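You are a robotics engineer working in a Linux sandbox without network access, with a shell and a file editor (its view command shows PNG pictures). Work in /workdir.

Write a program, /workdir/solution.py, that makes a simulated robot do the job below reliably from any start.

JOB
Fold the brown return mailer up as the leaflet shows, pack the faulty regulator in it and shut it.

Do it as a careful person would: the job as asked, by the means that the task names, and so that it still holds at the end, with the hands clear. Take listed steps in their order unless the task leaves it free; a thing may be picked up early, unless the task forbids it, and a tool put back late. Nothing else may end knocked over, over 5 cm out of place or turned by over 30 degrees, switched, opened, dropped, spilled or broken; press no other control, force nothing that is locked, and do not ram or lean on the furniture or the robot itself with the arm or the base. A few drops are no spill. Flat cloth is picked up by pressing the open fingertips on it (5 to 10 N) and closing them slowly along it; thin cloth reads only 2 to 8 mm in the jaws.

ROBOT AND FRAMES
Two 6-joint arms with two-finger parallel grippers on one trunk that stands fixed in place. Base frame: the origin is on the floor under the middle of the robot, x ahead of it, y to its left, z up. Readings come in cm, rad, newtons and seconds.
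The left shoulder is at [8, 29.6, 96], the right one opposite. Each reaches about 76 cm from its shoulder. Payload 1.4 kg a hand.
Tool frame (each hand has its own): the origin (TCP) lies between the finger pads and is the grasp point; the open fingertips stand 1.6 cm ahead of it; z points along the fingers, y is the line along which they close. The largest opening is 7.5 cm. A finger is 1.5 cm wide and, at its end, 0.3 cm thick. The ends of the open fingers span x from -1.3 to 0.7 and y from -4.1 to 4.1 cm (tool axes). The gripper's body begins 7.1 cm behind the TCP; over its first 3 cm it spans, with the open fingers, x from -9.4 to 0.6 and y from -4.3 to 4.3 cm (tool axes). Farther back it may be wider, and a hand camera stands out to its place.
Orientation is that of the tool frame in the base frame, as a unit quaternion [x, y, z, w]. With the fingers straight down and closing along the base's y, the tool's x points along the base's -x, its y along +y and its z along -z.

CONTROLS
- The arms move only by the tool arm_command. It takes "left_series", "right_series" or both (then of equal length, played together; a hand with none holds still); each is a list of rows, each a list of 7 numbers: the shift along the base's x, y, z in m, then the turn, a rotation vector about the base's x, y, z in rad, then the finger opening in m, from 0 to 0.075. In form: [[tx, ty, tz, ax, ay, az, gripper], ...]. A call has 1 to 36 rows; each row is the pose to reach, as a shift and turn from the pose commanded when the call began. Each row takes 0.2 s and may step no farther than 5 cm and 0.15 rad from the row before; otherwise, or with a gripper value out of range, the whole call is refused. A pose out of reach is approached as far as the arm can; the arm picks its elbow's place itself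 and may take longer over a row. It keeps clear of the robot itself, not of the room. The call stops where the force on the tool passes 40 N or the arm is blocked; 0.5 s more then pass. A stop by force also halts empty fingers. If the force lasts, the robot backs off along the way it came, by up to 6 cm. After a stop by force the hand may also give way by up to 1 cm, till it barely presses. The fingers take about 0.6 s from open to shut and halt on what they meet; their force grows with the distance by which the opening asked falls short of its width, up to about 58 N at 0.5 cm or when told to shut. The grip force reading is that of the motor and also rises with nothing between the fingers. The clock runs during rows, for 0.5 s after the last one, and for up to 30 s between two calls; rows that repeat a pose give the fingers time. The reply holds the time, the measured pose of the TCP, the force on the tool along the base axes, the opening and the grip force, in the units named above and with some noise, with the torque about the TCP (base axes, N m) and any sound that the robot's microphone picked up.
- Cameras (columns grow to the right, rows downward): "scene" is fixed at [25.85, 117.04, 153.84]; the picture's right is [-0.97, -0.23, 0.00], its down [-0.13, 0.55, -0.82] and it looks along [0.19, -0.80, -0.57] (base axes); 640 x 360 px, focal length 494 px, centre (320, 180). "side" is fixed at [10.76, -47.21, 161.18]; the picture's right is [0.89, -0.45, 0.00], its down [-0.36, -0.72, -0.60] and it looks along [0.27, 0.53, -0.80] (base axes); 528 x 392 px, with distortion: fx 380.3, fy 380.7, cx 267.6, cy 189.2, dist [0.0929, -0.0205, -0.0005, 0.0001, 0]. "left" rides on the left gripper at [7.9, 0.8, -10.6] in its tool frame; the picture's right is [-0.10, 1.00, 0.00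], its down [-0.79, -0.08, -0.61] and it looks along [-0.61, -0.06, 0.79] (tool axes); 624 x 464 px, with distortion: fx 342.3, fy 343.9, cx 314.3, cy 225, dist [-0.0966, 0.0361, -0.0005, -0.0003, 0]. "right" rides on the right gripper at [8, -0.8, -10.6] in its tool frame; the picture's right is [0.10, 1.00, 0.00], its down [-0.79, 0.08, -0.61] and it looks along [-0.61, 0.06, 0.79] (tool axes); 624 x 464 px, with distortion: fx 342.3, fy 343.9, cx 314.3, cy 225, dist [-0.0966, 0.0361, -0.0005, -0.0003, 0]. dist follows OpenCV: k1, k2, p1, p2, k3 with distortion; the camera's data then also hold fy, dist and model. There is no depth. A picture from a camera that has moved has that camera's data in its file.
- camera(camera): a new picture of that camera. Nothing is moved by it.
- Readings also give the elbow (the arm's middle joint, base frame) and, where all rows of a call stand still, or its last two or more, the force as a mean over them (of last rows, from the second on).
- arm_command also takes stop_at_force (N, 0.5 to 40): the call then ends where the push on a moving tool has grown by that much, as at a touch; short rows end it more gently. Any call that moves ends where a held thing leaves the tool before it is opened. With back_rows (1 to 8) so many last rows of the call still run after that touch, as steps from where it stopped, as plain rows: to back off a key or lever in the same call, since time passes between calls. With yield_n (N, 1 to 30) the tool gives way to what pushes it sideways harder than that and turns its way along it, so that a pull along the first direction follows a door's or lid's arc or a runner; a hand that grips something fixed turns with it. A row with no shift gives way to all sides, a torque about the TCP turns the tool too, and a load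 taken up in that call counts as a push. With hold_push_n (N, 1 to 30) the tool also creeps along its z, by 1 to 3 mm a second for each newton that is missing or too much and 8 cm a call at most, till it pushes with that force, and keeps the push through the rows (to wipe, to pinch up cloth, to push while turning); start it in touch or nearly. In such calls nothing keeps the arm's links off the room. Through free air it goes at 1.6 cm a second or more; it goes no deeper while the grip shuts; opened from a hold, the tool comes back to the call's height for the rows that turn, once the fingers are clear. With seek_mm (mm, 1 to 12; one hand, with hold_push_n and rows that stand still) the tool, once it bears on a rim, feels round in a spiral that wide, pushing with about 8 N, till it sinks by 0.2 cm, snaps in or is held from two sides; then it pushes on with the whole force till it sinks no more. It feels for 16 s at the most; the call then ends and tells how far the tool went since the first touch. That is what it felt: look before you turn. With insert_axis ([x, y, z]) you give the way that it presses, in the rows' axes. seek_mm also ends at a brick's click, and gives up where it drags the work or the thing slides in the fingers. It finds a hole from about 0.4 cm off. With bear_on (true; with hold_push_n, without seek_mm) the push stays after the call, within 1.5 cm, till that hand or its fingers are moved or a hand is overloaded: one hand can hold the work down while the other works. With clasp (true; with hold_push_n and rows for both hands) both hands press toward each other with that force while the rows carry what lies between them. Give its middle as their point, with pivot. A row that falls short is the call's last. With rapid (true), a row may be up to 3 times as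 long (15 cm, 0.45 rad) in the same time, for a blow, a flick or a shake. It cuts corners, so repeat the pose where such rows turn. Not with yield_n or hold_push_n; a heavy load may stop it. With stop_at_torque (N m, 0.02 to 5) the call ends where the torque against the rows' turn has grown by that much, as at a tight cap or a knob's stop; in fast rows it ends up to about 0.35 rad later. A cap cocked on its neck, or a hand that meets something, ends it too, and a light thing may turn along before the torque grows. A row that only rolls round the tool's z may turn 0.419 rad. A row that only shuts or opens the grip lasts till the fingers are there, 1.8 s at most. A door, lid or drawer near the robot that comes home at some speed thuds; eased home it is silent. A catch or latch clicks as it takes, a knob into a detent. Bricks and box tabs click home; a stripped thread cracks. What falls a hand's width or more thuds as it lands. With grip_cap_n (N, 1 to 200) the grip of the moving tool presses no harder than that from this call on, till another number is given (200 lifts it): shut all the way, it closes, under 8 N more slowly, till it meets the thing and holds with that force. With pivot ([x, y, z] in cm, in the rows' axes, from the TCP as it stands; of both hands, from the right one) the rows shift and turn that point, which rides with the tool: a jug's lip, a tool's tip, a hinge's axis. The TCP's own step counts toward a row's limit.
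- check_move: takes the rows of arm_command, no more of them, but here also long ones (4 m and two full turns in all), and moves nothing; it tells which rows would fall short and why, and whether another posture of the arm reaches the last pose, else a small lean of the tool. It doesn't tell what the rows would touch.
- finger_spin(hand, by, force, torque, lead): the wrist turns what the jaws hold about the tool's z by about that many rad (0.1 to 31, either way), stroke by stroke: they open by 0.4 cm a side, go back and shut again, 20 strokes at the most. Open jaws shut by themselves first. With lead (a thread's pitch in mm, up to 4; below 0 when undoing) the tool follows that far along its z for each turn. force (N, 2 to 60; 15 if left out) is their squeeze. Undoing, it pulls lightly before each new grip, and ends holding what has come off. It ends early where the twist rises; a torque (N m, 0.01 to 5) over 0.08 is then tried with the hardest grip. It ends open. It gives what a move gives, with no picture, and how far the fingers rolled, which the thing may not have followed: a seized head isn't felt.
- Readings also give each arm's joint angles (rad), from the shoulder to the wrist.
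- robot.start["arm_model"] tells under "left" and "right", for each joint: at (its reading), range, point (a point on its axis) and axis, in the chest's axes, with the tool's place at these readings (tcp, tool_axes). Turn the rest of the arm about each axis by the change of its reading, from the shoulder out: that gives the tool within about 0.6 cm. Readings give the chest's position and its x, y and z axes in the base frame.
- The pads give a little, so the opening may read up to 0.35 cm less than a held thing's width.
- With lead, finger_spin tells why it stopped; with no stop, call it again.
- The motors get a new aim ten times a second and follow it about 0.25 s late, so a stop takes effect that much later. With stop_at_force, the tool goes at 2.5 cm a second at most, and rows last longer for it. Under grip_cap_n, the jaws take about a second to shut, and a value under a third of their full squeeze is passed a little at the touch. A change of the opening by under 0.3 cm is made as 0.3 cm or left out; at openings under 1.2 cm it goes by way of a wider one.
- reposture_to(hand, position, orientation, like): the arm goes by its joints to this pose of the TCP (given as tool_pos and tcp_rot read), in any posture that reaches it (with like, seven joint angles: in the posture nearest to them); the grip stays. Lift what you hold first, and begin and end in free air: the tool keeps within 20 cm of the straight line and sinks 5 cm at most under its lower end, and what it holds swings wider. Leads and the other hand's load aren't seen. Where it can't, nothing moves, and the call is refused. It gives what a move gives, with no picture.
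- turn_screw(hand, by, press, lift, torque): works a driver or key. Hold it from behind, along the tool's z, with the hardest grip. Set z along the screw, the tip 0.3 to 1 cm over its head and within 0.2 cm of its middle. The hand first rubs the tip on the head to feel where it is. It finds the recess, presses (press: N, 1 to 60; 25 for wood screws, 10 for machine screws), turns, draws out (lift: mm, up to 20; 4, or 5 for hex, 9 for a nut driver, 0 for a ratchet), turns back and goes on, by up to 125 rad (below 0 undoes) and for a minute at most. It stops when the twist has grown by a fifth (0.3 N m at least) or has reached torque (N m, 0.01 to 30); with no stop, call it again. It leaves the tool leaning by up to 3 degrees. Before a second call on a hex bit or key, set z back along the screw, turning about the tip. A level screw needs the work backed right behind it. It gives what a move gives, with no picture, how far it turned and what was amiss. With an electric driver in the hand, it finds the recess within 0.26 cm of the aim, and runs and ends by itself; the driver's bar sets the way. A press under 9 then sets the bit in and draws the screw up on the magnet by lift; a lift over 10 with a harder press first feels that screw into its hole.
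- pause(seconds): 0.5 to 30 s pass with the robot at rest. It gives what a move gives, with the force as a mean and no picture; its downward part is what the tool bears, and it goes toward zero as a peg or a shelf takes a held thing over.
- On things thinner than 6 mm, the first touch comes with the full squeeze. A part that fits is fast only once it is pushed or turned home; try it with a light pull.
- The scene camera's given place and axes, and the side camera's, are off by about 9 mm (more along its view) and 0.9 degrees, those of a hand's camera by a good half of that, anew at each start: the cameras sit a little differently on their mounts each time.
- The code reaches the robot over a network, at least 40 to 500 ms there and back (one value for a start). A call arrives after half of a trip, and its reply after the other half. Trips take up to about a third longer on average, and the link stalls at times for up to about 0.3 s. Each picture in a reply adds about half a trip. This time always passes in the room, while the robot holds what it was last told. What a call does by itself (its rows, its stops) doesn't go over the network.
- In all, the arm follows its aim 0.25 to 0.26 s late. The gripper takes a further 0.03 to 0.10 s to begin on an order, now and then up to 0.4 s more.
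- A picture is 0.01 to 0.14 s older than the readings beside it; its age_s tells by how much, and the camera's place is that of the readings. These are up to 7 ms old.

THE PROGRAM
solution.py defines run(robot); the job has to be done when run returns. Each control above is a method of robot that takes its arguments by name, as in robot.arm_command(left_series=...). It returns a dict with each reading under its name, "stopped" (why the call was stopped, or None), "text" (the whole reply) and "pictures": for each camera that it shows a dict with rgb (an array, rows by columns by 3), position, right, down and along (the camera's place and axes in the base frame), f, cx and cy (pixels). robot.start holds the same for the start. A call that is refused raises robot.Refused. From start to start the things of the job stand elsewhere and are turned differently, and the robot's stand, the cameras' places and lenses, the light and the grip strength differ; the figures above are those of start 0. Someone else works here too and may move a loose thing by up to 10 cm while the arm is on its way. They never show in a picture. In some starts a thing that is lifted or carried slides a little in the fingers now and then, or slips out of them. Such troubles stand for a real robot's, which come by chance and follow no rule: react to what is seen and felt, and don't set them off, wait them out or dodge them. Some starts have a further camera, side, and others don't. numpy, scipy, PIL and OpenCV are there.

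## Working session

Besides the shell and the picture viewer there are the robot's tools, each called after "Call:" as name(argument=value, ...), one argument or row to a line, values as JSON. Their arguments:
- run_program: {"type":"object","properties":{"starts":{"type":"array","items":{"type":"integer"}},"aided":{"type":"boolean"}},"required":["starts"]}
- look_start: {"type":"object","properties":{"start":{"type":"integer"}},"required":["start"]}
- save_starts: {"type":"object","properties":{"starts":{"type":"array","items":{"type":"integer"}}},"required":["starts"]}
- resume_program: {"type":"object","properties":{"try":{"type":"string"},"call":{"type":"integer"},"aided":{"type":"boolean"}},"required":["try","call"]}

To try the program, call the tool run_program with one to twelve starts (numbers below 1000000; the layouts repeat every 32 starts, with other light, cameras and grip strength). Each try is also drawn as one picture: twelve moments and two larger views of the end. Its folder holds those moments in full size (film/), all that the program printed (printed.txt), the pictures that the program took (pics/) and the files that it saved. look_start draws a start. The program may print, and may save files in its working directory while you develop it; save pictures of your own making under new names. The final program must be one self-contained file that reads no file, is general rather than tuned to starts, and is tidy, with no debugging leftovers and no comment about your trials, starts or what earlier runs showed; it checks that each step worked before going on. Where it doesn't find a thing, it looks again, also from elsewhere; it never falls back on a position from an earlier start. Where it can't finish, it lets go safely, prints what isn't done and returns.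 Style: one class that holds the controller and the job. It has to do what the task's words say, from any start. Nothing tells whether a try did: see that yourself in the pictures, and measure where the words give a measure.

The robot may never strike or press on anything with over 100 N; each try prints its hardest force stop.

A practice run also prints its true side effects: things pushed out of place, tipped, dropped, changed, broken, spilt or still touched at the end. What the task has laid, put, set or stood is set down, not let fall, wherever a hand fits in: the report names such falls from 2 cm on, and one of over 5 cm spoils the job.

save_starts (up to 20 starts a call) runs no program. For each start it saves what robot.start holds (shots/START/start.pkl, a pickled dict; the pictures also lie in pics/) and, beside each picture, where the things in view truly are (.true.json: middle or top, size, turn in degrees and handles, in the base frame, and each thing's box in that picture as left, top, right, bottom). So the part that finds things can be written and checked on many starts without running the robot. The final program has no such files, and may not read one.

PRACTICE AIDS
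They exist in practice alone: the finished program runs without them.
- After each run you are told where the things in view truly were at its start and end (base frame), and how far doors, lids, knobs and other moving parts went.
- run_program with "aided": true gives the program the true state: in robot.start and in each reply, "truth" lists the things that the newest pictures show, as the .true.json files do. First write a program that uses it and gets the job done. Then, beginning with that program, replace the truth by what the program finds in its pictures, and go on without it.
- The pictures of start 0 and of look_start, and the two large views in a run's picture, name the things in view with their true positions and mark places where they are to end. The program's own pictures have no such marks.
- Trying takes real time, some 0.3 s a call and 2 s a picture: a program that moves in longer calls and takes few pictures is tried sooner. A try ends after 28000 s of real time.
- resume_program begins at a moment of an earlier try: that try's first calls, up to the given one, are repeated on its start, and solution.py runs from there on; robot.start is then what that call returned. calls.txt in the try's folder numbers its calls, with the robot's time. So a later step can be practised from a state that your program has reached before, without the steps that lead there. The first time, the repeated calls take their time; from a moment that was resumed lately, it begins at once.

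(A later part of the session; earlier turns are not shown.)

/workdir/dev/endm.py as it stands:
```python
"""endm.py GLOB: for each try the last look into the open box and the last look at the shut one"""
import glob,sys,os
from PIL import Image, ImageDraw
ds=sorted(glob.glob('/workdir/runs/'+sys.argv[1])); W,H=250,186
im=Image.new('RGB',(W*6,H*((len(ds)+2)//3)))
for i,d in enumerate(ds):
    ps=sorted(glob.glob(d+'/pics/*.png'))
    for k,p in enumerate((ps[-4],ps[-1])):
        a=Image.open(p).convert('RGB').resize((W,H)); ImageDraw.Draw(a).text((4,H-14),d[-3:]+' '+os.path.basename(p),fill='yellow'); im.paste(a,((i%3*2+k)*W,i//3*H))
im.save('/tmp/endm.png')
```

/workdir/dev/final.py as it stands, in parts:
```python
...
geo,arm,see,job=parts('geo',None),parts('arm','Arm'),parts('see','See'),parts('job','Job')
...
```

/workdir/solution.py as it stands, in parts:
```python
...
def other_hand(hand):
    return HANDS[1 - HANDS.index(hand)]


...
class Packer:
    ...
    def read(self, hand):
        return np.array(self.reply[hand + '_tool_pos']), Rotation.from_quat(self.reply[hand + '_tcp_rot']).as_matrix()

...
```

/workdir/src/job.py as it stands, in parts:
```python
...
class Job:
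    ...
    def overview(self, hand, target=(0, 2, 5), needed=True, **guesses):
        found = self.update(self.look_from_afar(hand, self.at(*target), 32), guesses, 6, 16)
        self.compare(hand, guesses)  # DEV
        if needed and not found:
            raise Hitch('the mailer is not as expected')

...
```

```bash
cd /workdir; grep -n "self.overview(other_hand(hand))" -B1 -A3 src/job.py | cut -c1-140; python3 - <<'E'
exec(open('/workdir/dev/ed.py').read())
job("""turn=0.08, carrying=True)
        self.overview(other_hand(hand))
""","""turn=0.08, carrying=True)
        self.overview(other_hand(hand), needed=self.attempt < 2)
""")
E
python3 dev/final.py; cp solution.py dev/final_179.py; diff dev/final_178.py solution.py; rm -rf dev/src_c21b; cp -r src dev/src_c21b; grep -n "self.look(\|self.overview(" solution.py | cut -c1-130
```

```text
548-        self.move(hand, *way[5:], step=1.5, turn=0.08, carrying=True)
549:        self.overview(other_hand(hand))
550-
551-    # ---- ears and side walls
552-
1800 lines; longest 140 over 140: 0 unused: ['__init__', 'run']
519c519
<     def overview(self, hand, target=(0, 2, 5), **guesses):
---
>     def overview(self, hand, target=(0, 2, 5), needed=True, **guesses):
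521c521
<         if not found:
---
>         if needed and not found:
537c537,540
<         """Go to the first of the poses and look, again if the mailer has moved; give the commands for the rest."""
---
>         """Go to the first of the poses and look, again if the mailer has moved; give the commands for the rest.
> 
>         A close view may show too little; from the third attempt on, the looks from afar that came before it will do.
>         """
541c544
<             self.look(hand)
---
>             self.look(hand, needed=self.attempt < 2)
851c854
<         self.overview(other_hand(hand))
---
>         self.overview(other_hand(hand), needed=self.attempt < 2)
1751c1754
<     def look(self, hand, **guesses):
---
>     def look(self, hand, needed=True, **guesses):
1753c1756
<         if not found:
---
>         if needed and not found:
544:            self.look(hand, needed=self.attempt < 2)
568:            self.look(hand, front=90 if any(map(self.locked, SIDE)) else 62)
674:        self.look(hand)
685:        self.overview('left', (0, 4, 0))
704:        self.look(hand, tuck=self.angle('tuck') + 18)
733:        self.overview(worker, (0, 5, 8), **guesses)
825:        self.look(hand, front=57)
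854:        self.overview(other_hand(hand), needed=self.attempt < 2)
883:        self.look(hand, **{name: 90}, **({'back': self.angle('back')} if wall == 'back' else {}))
1022:        self.overview(hand)
1033:        self.overview(hand)
1044:            self.overview(hand)
1124:        self.overview(hand, (0, 3, 12), tuck=68, lid=self.angle('lid'))
1144:        self.look(hand, **{name: 40}, lid=self.angle('lid'))
1170:        self.overview(hand, (s * 6, 3, 10), **{name: 90}, lid=self.angle('lid'))
1197:        self.overview(hand, lid=28, tuck=66)
```

Call:
run_program(
  starts=[218,219,220,221,276,279],
)

```text
start 218: the program ran to its end; ended at 1075 s after 412 calls; force stops 0; side effects: none; picture: runs/179_start218/film.png
truly, at the start (base frame, cm): brown return mailer middle [46.7, 18.0, 74.1], turned -68.0 degrees; faulty regulator middle [52.5, -20.9, 76.0], turned 174.0 degrees; brown return mailer inside top [47.1, 18.1, 74.3], turned -68.0 degrees; brown return mailer left inner wall middle [40.1, 34.6, 74.1], turned to 0.0 degrees (shut 90.0, open 0.0); brown return mailer left wall top middle [41.2, 31.9, 74.1], turned to 0.0 degrees (shut 90.0, open 0.0); brown return mailer left front ear middle [34.9, 25.6, 74.1], turned to -0.0 degrees (shut 90.0, open 0.0); brown return mailer left outer wall middle [42.3, 29.1, 74.1], turned to -0.0 degrees (shut 90.0, open 0.0); brown return mailer left back ear middle [50.1, 31.6, 74.1], turned to 0.0 degrees (shut 90.0, open 0.0); regulator tray middle [52.9, -21.0, 74.7], turned 174.0 degrees
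truly, at the end (base frame, cm): brown return mailer middle [39.7, 9.9, 74.1], turned -90.0 degrees; faulty regulator middle [40.2, 9.4, 75.9], turned -90.0 degrees; brown return mailer inside top [40.1, 9.9, 74.3], turned -90.0 degrees; brown return mailer left wall top middle [39.7, 19.0, 79.4], turned to 92.2 degrees (shut 90.0, open 0.0); brown return mailer left front ear middle [36.5, 19.0, 76.7], turned to 89.5 degrees (shut 90.0, open 0.0); brown return mailer left outer wall middle [39.7, 19.3, 76.8], turned to 89.5 degrees (shut 90.0, open 0.0); brown return mailer left inner wall middle [39.7, 18.6, 76.8], turned to 87.0 degrees (shut 90.0, open 0.0); brown return mailer left lid wing middle [39.7, 18.1, 77.3], turned to 92.8 degrees (shut 90.0, open 0.0); brown return mailer left back ear middle [42.8, 19.0, 76.6], turned to 89.5 degrees (shut 90.0, open 0.0); regulator tray middle [52.9, -21.0, 74.7], turned 174.0 degrees; brown return mailer lid middle [39.8, 9.9, 79.2], turned to 91.0 degrees (shut 90.0, open 0.0); brown return mailer front wall middle [34.0, 9.9, 76.8], turned to 89.1 degrees (shut 90.0, open 0.0); brown return mailer tuck flap middle [34.3, 9.9, 76.7], turned to 88.5 degrees (shut 90.0, open 0.0)
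truly, parts that move: brown return mailer left inner wall turns from 90 (shut) to 0 (open) degrees: 0 at the start, 0 to 108.6 on the way, 87 at the end; brown return mailer left wall top turns from 90 (shut) to 0 (open) degrees: 0 at the start, 0 to 98.6 on the way, 92.2 at the end; brown return mailer left front ear turns from 90 (shut) to 0 (open) degrees: -0 at the start, -0 to 162.9 on the way, 89.5 at the end; brown return mailer left outer wall turns from 90 (shut) to 0 (open) degrees: -0 at the start, -0.1 to 90.4 on the way, 89.5 at the end; brown return mailer left back ear turns from 90 (shut) to 0 (open) degrees: 0 at the start, -49.8 to 149.4 on the way, 89.5 at the end; brown return mailer front wall turns from 90 (shut) to 0 (open) degrees: 0 at the start, 0 to 98 on the way, 89.1 at the end; brown return mailer back wall turns from 90 (shut) to 0 (open) degrees: -0 at the start, -0.1 to 152.1 on the way, 91.4 at the end; brown return mailer right front ear turns from 90 (shut) to 0 (open) degrees: -0 at the start, -0 to 159.2 on the way, 89.5 at the end
The regulator is packed and the mailer is shut.

start 219: the program ran to its end; ended at 1104 s after 414 calls; force stops 0; side effects: none; picture: runs/179_start219/film.png
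truly, at the start (base frame, cm): brown return mailer middle [46.3, 26.2, 74.1], turned -112.0 degrees; faulty regulator middle [52.9, -12.2, 76.0], turned -161.0 degrees; brown return mailer inside top [46.6, 26.0, 74.3], turned -112.0 degrees; brown return mailer left front ear middle [42.9, 39.9, 74.1], turned to -0.0 degrees (shut 90.0, open 0.0); brown return mailer left inner wall middle [52.9, 42.8, 74.1], turned to 0.0 degrees (shut 90.0, open 0.0); brown return mailer front wall middle [38.6, 29.2, 74.1], turned to 0.0 degrees (shut 90.0, open 0.0); brown return mailer left wall top middle [51.8, 40.1, 74.1], turned to 0.0 degrees (shut 90.0, open 0.0); brown return mailer left outer wall middle [50.7, 37.3, 74.1], turned to -0.0 degrees (shut 90.0, open 0.0); regulator tray middle [53.3, -12.1, 74.7], turned -161.0 degrees
truly, at the end (base frame, cm): brown return mailer middle [40.2, 11.4, 74.1], turned -87.0 degrees; brown return mailer inside top [40.6, 11.4, 74.3], turned -87.0 degrees; brown return mailer left wall top middle [39.7, 20.4, 79.4], turned to 92.1 degrees (shut 90.0, open 0.0); brown return mailer left front ear middle [36.4, 20.2, 76.7], turned to 89.5 degrees (shut 90.0, open 0.0); brown return mailer left outer wall middle [39.6, 20.7, 76.8], turned to 89.5 degrees (shut 90.0, open 0.0); brown return mailer left inner wall middle [39.7, 20.0, 76.8], turned to 87.1 degrees (shut 90.0, open 0.0); brown return mailer left lid wing middle [39.7, 19.6, 77.3], turned to 88.8 degrees (shut 90.0, open 0.0); brown return mailer left back ear middle [42.8, 20.5, 76.6], turned to 89.5 degrees (shut 90.0, open 0.0); brown return mailer lid middle [40.2, 11.4, 79.2], turned to 91.0 degrees (shut 90.0, open 0.0); brown return mailer front wall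 middle [34.5, 11.0, 76.8], turned to 89.1 degrees (shut 90.0, open 0.0); brown return mailer tuck flap middle [34.8, 11.0, 76.7], turned to 88.5 degrees (shut 90.0, open 0.0); regulator tray middle [53.3, -12.1, 74.7], turned -161.0 degrees; brown return mailer back wall middle [45.8, 11.7, 76.8], turned to 91.4 degrees (shut 90.0, open 0.0)
truly, parts that move: brown return mailer left front ear turns from 90 (shut) to 0 (open) degrees: -0 at the start, -0 to 165.9 on the way, 89.5 at the end; brown return mailer left inner wall turns from 90 (shut) to 0 (open) degrees: 0 at the start, 0 to 110.4 on the way, 87.1 at the end; brown return mailer front wall turns from 90 (shut) to 0 (open) degrees: 0 at the start, 0 to 95.7 on the way, 89.1 at the end; brown return mailer left wall top turns from 90 (shut) to 0 (open) degrees: 0 at the start, 0 to 98.7 on the way, 92.1 at the end; brown return mailer left outer wall turns from 90 (shut) to 0 (open) degrees: -0 at the start, -0 to 90.5 on the way, 89.5 at the end; brown return mailer right front ear turns from 90 (shut) to 0 (open) degrees: -0 at the start, -0 to 150.2 on the way, 89.5 at the end; brown return mailer right outer wall turns from 90 (shut) to 0 (open) degrees: -0 at the start, -0 to 90.5 on the way, 89.5 at the end; brown return mailer right wall top turns from 90 (shut) to 0 (open) degrees: 0 at the start, -0.2 to 98.5 on the way, 92 at the end
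The regulator is packed and the mailer is shut.

start 220: the program ran to its end; ended at 1151 s after 397 calls; force stops 0; side effects: none; picture: runs/179_start220/film.png
truly, at the start (base frame, cm): brown return mailer middle [39.4, 5.6, 74.1], turned -80.0 degrees; faulty regulator middle [51.8, -25.6, 76.0], turned 40.0 degrees; brown return mailer inside top [39.7, 5.7, 74.3], turned -80.0 degrees; brown return mailer left outer wall middle [37.3, 17.4, 74.1], turned to -0.0 degrees (shut 90.0, open 0.0); brown return mailer left wall top middle [36.8, 20.4, 74.1], turned to 0.0 degrees (shut 90.0, open 0.0); brown return mailer left front ear middle [29.4, 15.5, 74.1], turned to -0.0 degrees (shut 90.0, open 0.0); brown return mailer left inner wall middle [36.3, 23.2, 74.1], turned to 0.0 degrees (shut 90.0, open 0.0); brown return mailer left back ear middle [45.5, 18.3, 74.1], turned to 0.0 degrees (shut 90.0, open 0.0); brown return mailer front wall middle [31.2, 4.2, 74.1], turned to 0.0 degrees (shut 90.0, open 0.0); brown return mailer back wall middle [47.5, 7.0, 74.1], turned to -0.0 degrees (shut 90.0, open 0.0); brown return mailer left lid wing middle [54.0, 18.4, 74.1], turned to 0.0 degrees (shut 90.0, open 0.0); brown return mailer lid middle [55.6, 8.4, 74.1], turned to -0.0 degrees (shut 90.0, open 0.0); brown return mailer right outer wall middle [41.4, -6.2, 74.1], turned to -0.0 degrees (shut 90.0, open 0.0); brown return mailer right front ear middle [33.2, -7.1, 74.1], turned to -0.0 degrees (shut 90.0, open 0.0); brown return mailer right back ear middle [49.3, -4.3, 74.1], turned to 0.0 degrees (shut 90.0, open 0.0); brown return mailer right wall top middle [41.9, -9.2, 74.1], turned to 0.0 degrees (shut 90.0,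 open 0.0)
truly, at the end (base frame, cm): brown return mailer middle [40.3, 11.7, 74.1], turned -87.0 degrees; faulty regulator middle [41.1, 12.2, 75.9], turned 93.0 degrees; brown return mailer inside top [40.7, 11.7, 74.3], turned -87.0 degrees; brown return mailer left wall top middle [39.8, 20.7, 79.4], turned to 92.0 degrees (shut 90.0, open 0.0); regulator tray middle [51.5, -25.9, 74.7], turned 40.0 degrees; brown return mailer left front ear middle [36.6, 20.5, 76.7], turned to 89.5 degrees (shut 90.0, open 0.0); brown return mailer left outer wall middle [39.7, 21.1, 76.8], turned to 89.5 degrees (shut 90.0, open 0.0); brown return mailer left inner wall middle [39.8, 20.3, 76.8], turned to 87.2 degrees (shut 90.0, open 0.0); brown return mailer left lid wing middle [39.8, 19.8, 77.3], turned to 94.2 degrees (shut 90.0, open 0.0); brown return mailer left back ear middle [42.9, 20.9, 76.6], turned to 89.5 degrees (shut 90.0, open 0.0); brown return mailer lid middle [40.3, 11.7, 79.2], turned to 91.0 degrees (shut 90.0, open 0.0); brown return mailer front wall middle [34.6, 11.4, 76.8], turned to 89.1 degrees (shut 90.0, open 0.0); brown return mailer tuck flap middle [34.9, 11.4, 76.7], turned to 88.5 degrees (shut 90.0, open 0.0); brown return mailer back wall middle [45.8, 12.0, 76.8], turned to 91.4 degrees (shut 90.0, open 0.0)
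truly, parts that move: brown return mailer left outer wall turns from 90 (shut) to 0 (open) degrees: -0 at the start, -0 to 90.5 on the way, 89.5 at the end; brown return mailer left wall top turns from 90 (shut) to 0 (open) degrees: 0 at the start, -0.2 to 98.2 on the way, 92 at the end; brown return mailer left front ear turns from 90 (shut) to 0 (open) degrees: -0 at the start, -0 to 164.4 on the way, 89.5 at the end; brown return mailer left inner wall turns from 90 (shut) to 0 (open) degrees: 0 at the start, 0 to 109.5 on the way, 87.2 at the end; brown return mailer left back ear turns from 90 (shut) to 0 (open) degrees: 0 at the start, -49 to 148.3 on the way, 89.5 at the end; brown return mailer front wall turns from 90 (shut) to 0 (open) degrees: 0 at the start, 0 to 92.1 on the way, 89.1 at the end; brown return mailer back wall turns from 90 (shut) to 0 (open) degrees: -0 at the start, -0.1 to 151.8 on the way, 91.4 at the end; brown return mailer left lid wing turns from 90 (shut) to 0 (open) degrees: 0 at the start, 0 to 157.9 on the way, 94.2 at the end
The regulator is packed and the mailer is shut.

start 221: the program ran to its end; ended at 1075 s after 399 calls; force stops 0; side effects: none; picture: runs/179_start221/film.png
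truly, at the start (base frame, cm): brown return mailer middle [39.6, 9.9, 74.1], turned -59.0 degrees; faulty regulator middle [42.8, -28.1, 76.0], turned -89.0 degrees; brown return mailer inside top [39.9, 10.1, 74.3], turned -59.0 degrees; brown return mailer left front ear middle [26.6, 15.4, 74.1], turned to -0.0 degrees (shut 90.0, open 0.0); brown return mailer front wall middle [32.5, 5.6, 74.1], turned to 0.0 degrees (shut 90.0, open 0.0); brown return mailer left outer wall middle [33.4, 20.1, 74.1], turned to -0.0 degrees (shut 90.0, open 0.0); brown return mailer left wall top middle [31.8, 22.7, 74.1], turned to 0.0 degrees (shut 90.0, open 0.0); brown return mailer left inner wall middle [30.3, 25.2, 74.1], turned to 0.0 degrees (shut 90.0, open 0.0); brown return mailer left back ear middle [40.6, 23.9, 74.1], turned to 0.0 degrees (shut 90.0, open 0.0); brown return mailer back wall middle [46.7, 14.2, 74.1], turned to -0.0 degrees (shut 90.0, open 0.0); brown return mailer right front ear middle [38.5, -4.2, 74.1], turned to -0.0 degrees (shut 90.0, open 0.0); brown return mailer right outer wall middle [45.8, -0.4, 74.1], turned to -0.0 degrees (shut 90.0, open 0.0); brown return mailer right wall top middle [47.3, -3.0, 74.1], turned to 0.0 degrees (shut 90.0, open 0.0); brown return mailer left lid wing middle [48.5, 27.1, 74.1], turned to 0.0 degrees (shut 90.0, open 0.0); brown return mailer right back ear middle [52.5, 4.3, 74.1], turned to 0.0 degrees (shut 90.0, open 0.0); brown return mailer lid middle [53.6, 18.4, 74.1], turned to -0.0 degrees (shut 90.0, open 0.0)
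truly, at the end (base frame, cm): brown return mailer middle [39.2, 9.2, 74.1], turned -93.0 degrees; brown return mailer inside top [39.6, 9.2, 74.3], turned -93.0 degrees; regulator tray middle [42.8, -27.7, 74.7], turned -89.0 degrees; brown return mailer left wall top middle [39.7, 18.3, 79.4], turned to 92.2 degrees (shut 90.0, open 0.0); brown return mailer left front ear middle [36.5, 18.4, 76.7], turned to 89.5 degrees (shut 90.0, open 0.0); brown return mailer left outer wall middle [39.7, 18.6, 76.8], turned to 89.5 degrees (shut 90.0, open 0.0); brown return mailer left inner wall middle [39.7, 17.9, 76.8], turned to 87.1 degrees (shut 90.0, open 0.0); brown return mailer left lid wing middle [39.6, 17.4, 77.3], turned to 92.3 degrees (shut 90.0, open 0.0); brown return mailer left back ear middle [42.8, 18.1, 76.6], turned to 89.5 degrees (shut 90.0, open 0.0); brown return mailer front wall middle [33.6, 9.5, 76.8], turned to 89.1 degrees (shut 90.0, open 0.0); brown return mailer tuck flap middle [33.9, 9.5, 76.7], turned to 88.5 degrees (shut 90.0, open 0.0); brown return mailer lid middle [39.3, 9.2, 79.2], turned to 91.0 degrees (shut 90.0, open 0.0)
truly, parts that move: brown return mailer left front ear turns from 90 (shut) to 0 (open) degrees: -0 at the start, -0 to 164.2 on the way, 89.5 at the end; brown return mailer front wall turns from 90 (shut) to 0 (open) degrees: 0 at the start, 0 to 92.1 on the way, 89.1 at the end; brown return mailer left outer wall turns from 90 (shut) to 0 (open) degrees: -0 at the start, -0 to 90.5 on the way, 89.5 at the end; brown return mailer left wall top turns from 90 (shut) to 0 (open) degrees: 0 at the start, 0 to 99.1 on the way, 92.2 at the end; brown return mailer left inner wall turns from 90 (shut) to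 0 (open) degrees: 0 at the start, 0 to 111 on the way, 87.1 at the end; brown return mailer left back ear turns from 90 (shut) to 0 (open) degrees: 0 at the start, -58.6 to 139.4 on the way, 89.5 at the end; brown return mailer back wall turns from 90 (shut) to 0 (open) degrees: -0 at the start, -0 to 154.6 on the way, 91.4 at the end; brown return mailer right front ear turns from 90 (shut) to 0 (open) degrees: -0 at the start, -0 to 157.1 on the way, 89.5 at the end
The regulator is packed and the mailer is shut.

start 276: the program ran to its end; ended at 1161 s after 438 calls; force stops 0; side effects: none; picture: runs/179_start276/film.png
truly, at the start (base frame, cm): brown return mailer middle [46.5, 22.1, 74.1], turned -34.0 degrees; faulty regulator middle [60.0, -11.6, 76.0], turned 126.0 degrees; brown return mailer inside top [46.7, 22.5, 74.3], turned -34.0 degrees; brown return mailer left inner wall middle [31.7, 32.2, 74.1], turned to -0.0 degrees (shut 90.0, open 0.0); brown return mailer left wall top middle [34.1, 30.6, 74.1], turned to -0.0 degrees (shut 90.0, open 0.0); brown return mailer left front ear middle [32.4, 21.9, 74.1], turned to -0.0 degrees (shut 90.0, open 0.0); brown return mailer left outer wall middle [36.6, 28.9, 74.1], turned to -0.0 degrees (shut 90.0, open 0.0); brown return mailer left back ear middle [41.6, 35.3, 74.1], turned to 0.0 degrees (shut 90.0, open 0.0); brown return mailer front wall middle [41.8, 15.3, 74.1], turned to 0.0 degrees (shut 90.0, open 0.0); brown return mailer back wall middle [51.2, 29.0, 74.1], turned to -0.0 degrees (shut 90.0, open 0.0); brown return mailer left lid wing middle [47.5, 41.5, 74.1], turned to 0.0 degrees (shut 90.0, open 0.0); brown return mailer lid middle [55.8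, 35.7, 74.1], turned to -0.0 degrees (shut 90.0, open 0.0); brown return mailer right front ear middle [51.3, 8.9, 74.1], turned to -0.0 degrees (shut 90.0, open 0.0); brown return mailer right outer wall middle [56.4, 15.3, 74.1], turned to -0.0 degrees (shut 90.0, open 0.0); brown return mailer right back ear middle [60.6, 22.4, 74.1], turned to 0.0 degrees (shut 90.0, open 0.0); brown return mailer right wall top middle [58.8, 13.7, 74.1], turned to 0.0 degrees (shut 90.0, open 0.0)
truly, at the end (base frame, cm): brown return mailer middle [39.8, 17.6, 74.1], turned -86.0 degrees; faulty regulator middle [40.1, 17.4, 75.9], turned -84.0 degrees; brown return mailer inside top [40.2, 17.7, 74.3], turned -86.0 degrees; brown return mailer left wall top middle [39.2, 26.6, 79.5], turned to 87.7 degrees (shut 90.0, open 0.0); brown return mailer left front ear middle [36.0, 26.4, 76.7], turned to 89.5 degrees (shut 90.0, open 0.0); brown return mailer left outer wall middle [39.1, 26.9, 76.8], turned to 89.5 degrees (shut 90.0, open 0.0); brown return mailer left inner wall middle [39.2, 26.2, 76.9], turned to 91.5 degrees (shut 90.0, open 0.0); brown return mailer left lid wing middle [39.2, 25.7, 77.3], turned to 93.4 degrees (shut 90.0, open 0.0); brown return mailer left back ear middle [42.3, 26.8, 76.6], turned to 89.5 degrees (shut 90.0, open 0.0); brown return mailer lid middle [39.9, 17.6, 79.2], turned to 91.1 degrees (shut 90.0, open 0.0); brown return mailer front wall middle [34.2, 17.2, 76.8], turned to 89.1 degrees (shut 90.0, open 0.0); brown return mailer tuck flap middle [34.5, 17.2, 76.7], turned to 88.5 degrees (shut 90.0, open 0.0); brown return mailer back wall middle [45.4, 18.0, 76.8], turned to 91.3 degrees (shut 90.0, open 0.0); brown return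 mailer right wall top middle [40.5, 8.6, 79.4], turned to 92.6 degrees (shut 90.0, open 0.0); brown return mailer right lid wing middle [40.5, 9.5, 77.3], turned to 91.8 degrees (shut 90.0, open 0.0)
truly, parts that move: brown return mailer left inner wall turns from 90 (shut) to 0 (open) degrees: -0 at the start, -0 to 111.1 on the way, 91.5 at the end; brown return mailer left wall top turns from 90 (shut) to 0 (open) degrees: -0 at the start, -0 to 98.3 on the way, 87.7 at the end; brown return mailer left front ear turns from 90 (shut) to 0 (open) degrees: -0 at the start, -0 to 161 on the way, 89.5 at the end; brown return mailer left outer wall turns from 90 (shut) to 0 (open) degrees: -0 at the start, -0.3 to 90.5 on the way, 89.5 at the end; brown return mailer left back ear turns from 90 (shut) to 0 (open) degrees: 0 at the start, -53.2 to 148.9 on the way, 89.5 at the end; brown return mailer front wall turns from 90 (shut) to 0 (open) degrees: 0 at the start, 0 to 94.8 on the way, 89.1 at the end; brown return mailer back wall turns from 90 (shut) to 0 (open) degrees: -0 at the start, -0 to 153 on the way, 91.3 at the end; brown return mailer left lid wing turns from 90 (shut) to 0 (open) degrees: 0 at the start, 0 to 156.7 on the way, 93.4 at the end
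Trouble while packing the regulator: stopped in row 10 (right hand): the held thing left the tool; the commanded pose is now the measured one
The regulator is packed and the mailer is shut.

start 279: the program ran to its end; ended at 1313 s after 437 calls; force stops 0; side effects: none; picture: runs/179_start279/film.png
truly, at the start (base frame, cm): brown return mailer middle [49.2, 24.4, 74.1], turned -77.0 degrees; faulty regulator middle [58.2, -8.5, 76.0], turned -45.0 degrees; brown return mailer inside top [49.6, 24.5, 74.3], turned -77.0 degrees; brown return mailer left front ear middle [38.7, 33.8, 74.1], turned to -0.0 degrees (shut 90.0, open 0.0); brown return mailer front wall middle [41.1, 22.6, 74.1], turned to 0.0 degrees (shut 90.0, open 0.0); brown return mailer left outer wall middle [46.5, 36.1, 74.1], turned to -0.0 degrees (shut 90.0, open 0.0); brown return mailer left wall top middle [45.8, 39.0, 74.1], turned to 0.0 degrees (shut 90.0, open 0.0); brown return mailer left inner wall middle [45.2, 41.9, 74.1], turned to 0.0 degrees (shut 90.0, open 0.0); brown return mailer right front ear middle [43.8, 11.4, 74.1], turned to -0.0 degrees (shut 90.0, open 0.0); brown return mailer left back ear middle [54.6, 37.4, 74.1], turned to 0.0 degrees (shut 90.0, open 0.0); brown return mailer back wall middle [57.3, 26.3, 74.1], turned to -0.0 degrees (shut 90.0, open 0.0); brown return mailer right outer wall middle [51.8, 12.7, 74.1], turned to -0.0 degrees (shut 90.0, open 0.0); brown return mailer right wall top middle [52.5, 9.8, 74.1], turned to 0.0 degrees (shut 90.0, open 0.0); brown return mailer right inner wall middle [53.2, 7.0, 74.1], turned to 0.0 degrees (shut 90.0, open 0.0); brown return mailer right back ear middle [59.7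, 15.1, 74.1], turned to 0.0 degrees (shut 90.0, open 0.0); brown return mailer left lid wing middle [63.1, 38.0, 74.1], turned to 0.0 degrees (shut 90.0, open 0.0)
truly, at the end (base frame, cm): brown return mailer middle [39.9, 16.3, 74.1], turned -88.0 degrees; faulty regulator middle [41.0, 16.6, 75.9], turned 69.0 degrees; brown return mailer inside top [40.3, 16.3, 74.3], turned -88.0 degrees; brown return mailer left wall top middle [39.7, 25.3, 79.4], turned to 90.6 degrees (shut 90.0, open 0.0); brown return mailer left front ear middle [36.4, 25.2, 76.7], turned to 89.5 degrees (shut 90.0, open 0.0); brown return mailer left outer wall middle [39.7, 25.7, 76.8], turned to 89.5 degrees (shut 90.0, open 0.0); brown return mailer left inner wall middle [39.7, 25.0, 76.8], turned to 88.6 degrees (shut 90.0, open 0.0); brown return mailer left lid wing middle [39.7, 24.4, 77.3], turned to 94.4 degrees (shut 90.0, open 0.0); brown return mailer left back ear middle [42.8, 25.4, 76.6], turned to 89.5 degrees (shut 90.0, open 0.0); brown return mailer lid middle [40.0, 16.3, 79.2], turned to 91.1 degrees (shut 90.0, open 0.0); brown return mailer front wall middle [34.3, 16.2, 76.8], turned to 89.1 degrees (shut 90.0, open 0.0); brown return mailer tuck flap middle [34.6, 16.2, 76.7], turned to 88.4 degrees (shut 90.0, open 0.0); brown return mailer back wall middle [45.5, 16.5, 76.8], turned to 91.3 degrees (shut 90.0, open 0.0); brown return mailer right lid wing middle [40.2, 8.2, 77.3], turned to 93.3 degrees (shut 90.0, open 0.0); brown return mailer right wall top middle [40.2, 7.3, 79.4], turned to 92.6 degrees (shut 90.0, open 0.0)
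truly, parts that move: brown return mailer left front ear turns from 90 (shut) to 0 (open) degrees: -0 at the start, -0 to 167.1 on the way, 89.5 at the end; brown return mailer front wall turns from 90 (shut) to 0 (open) degrees: 0 at the start, 0 to 93.4 on the way, 89.1 at the end; brown return mailer left outer wall turns from 90 (shut) to 0 (open) degrees: -0 at the start, -0.2 to 90.5 on the way, 89.5 at the end; brown return mailer left wall top turns from 90 (shut) to 0 (open) degrees: 0 at the start, 0 to 99.1 on the way, 90.6 at the end; brown return mailer left inner wall turns from 90 (shut) to 0 (open) degrees: 0 at the start, 0 to 111.2 on the way, 88.6 at the end; brown return mailer right front ear turns from 90 (shut) to 0 (open) degrees: -0 at the start, -0 to 154.1 on the way, 89.5 at the end; brown return mailer left back ear turns from 90 (shut) to 0 (open) degrees: 0 at the start, -57.1 to 148.2 on the way, 89.5 at the end; brown return mailer back wall turns from 90 (shut) to 0 (open) degrees: -0 at the start, -0.1 to 154.2 on the way, 91.3 at the end
The regulator is packed and the mailer is shut.
```

```bash
cd /workdir; python3 dev/endm.py '179_*'
```

```text
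(no output)
```

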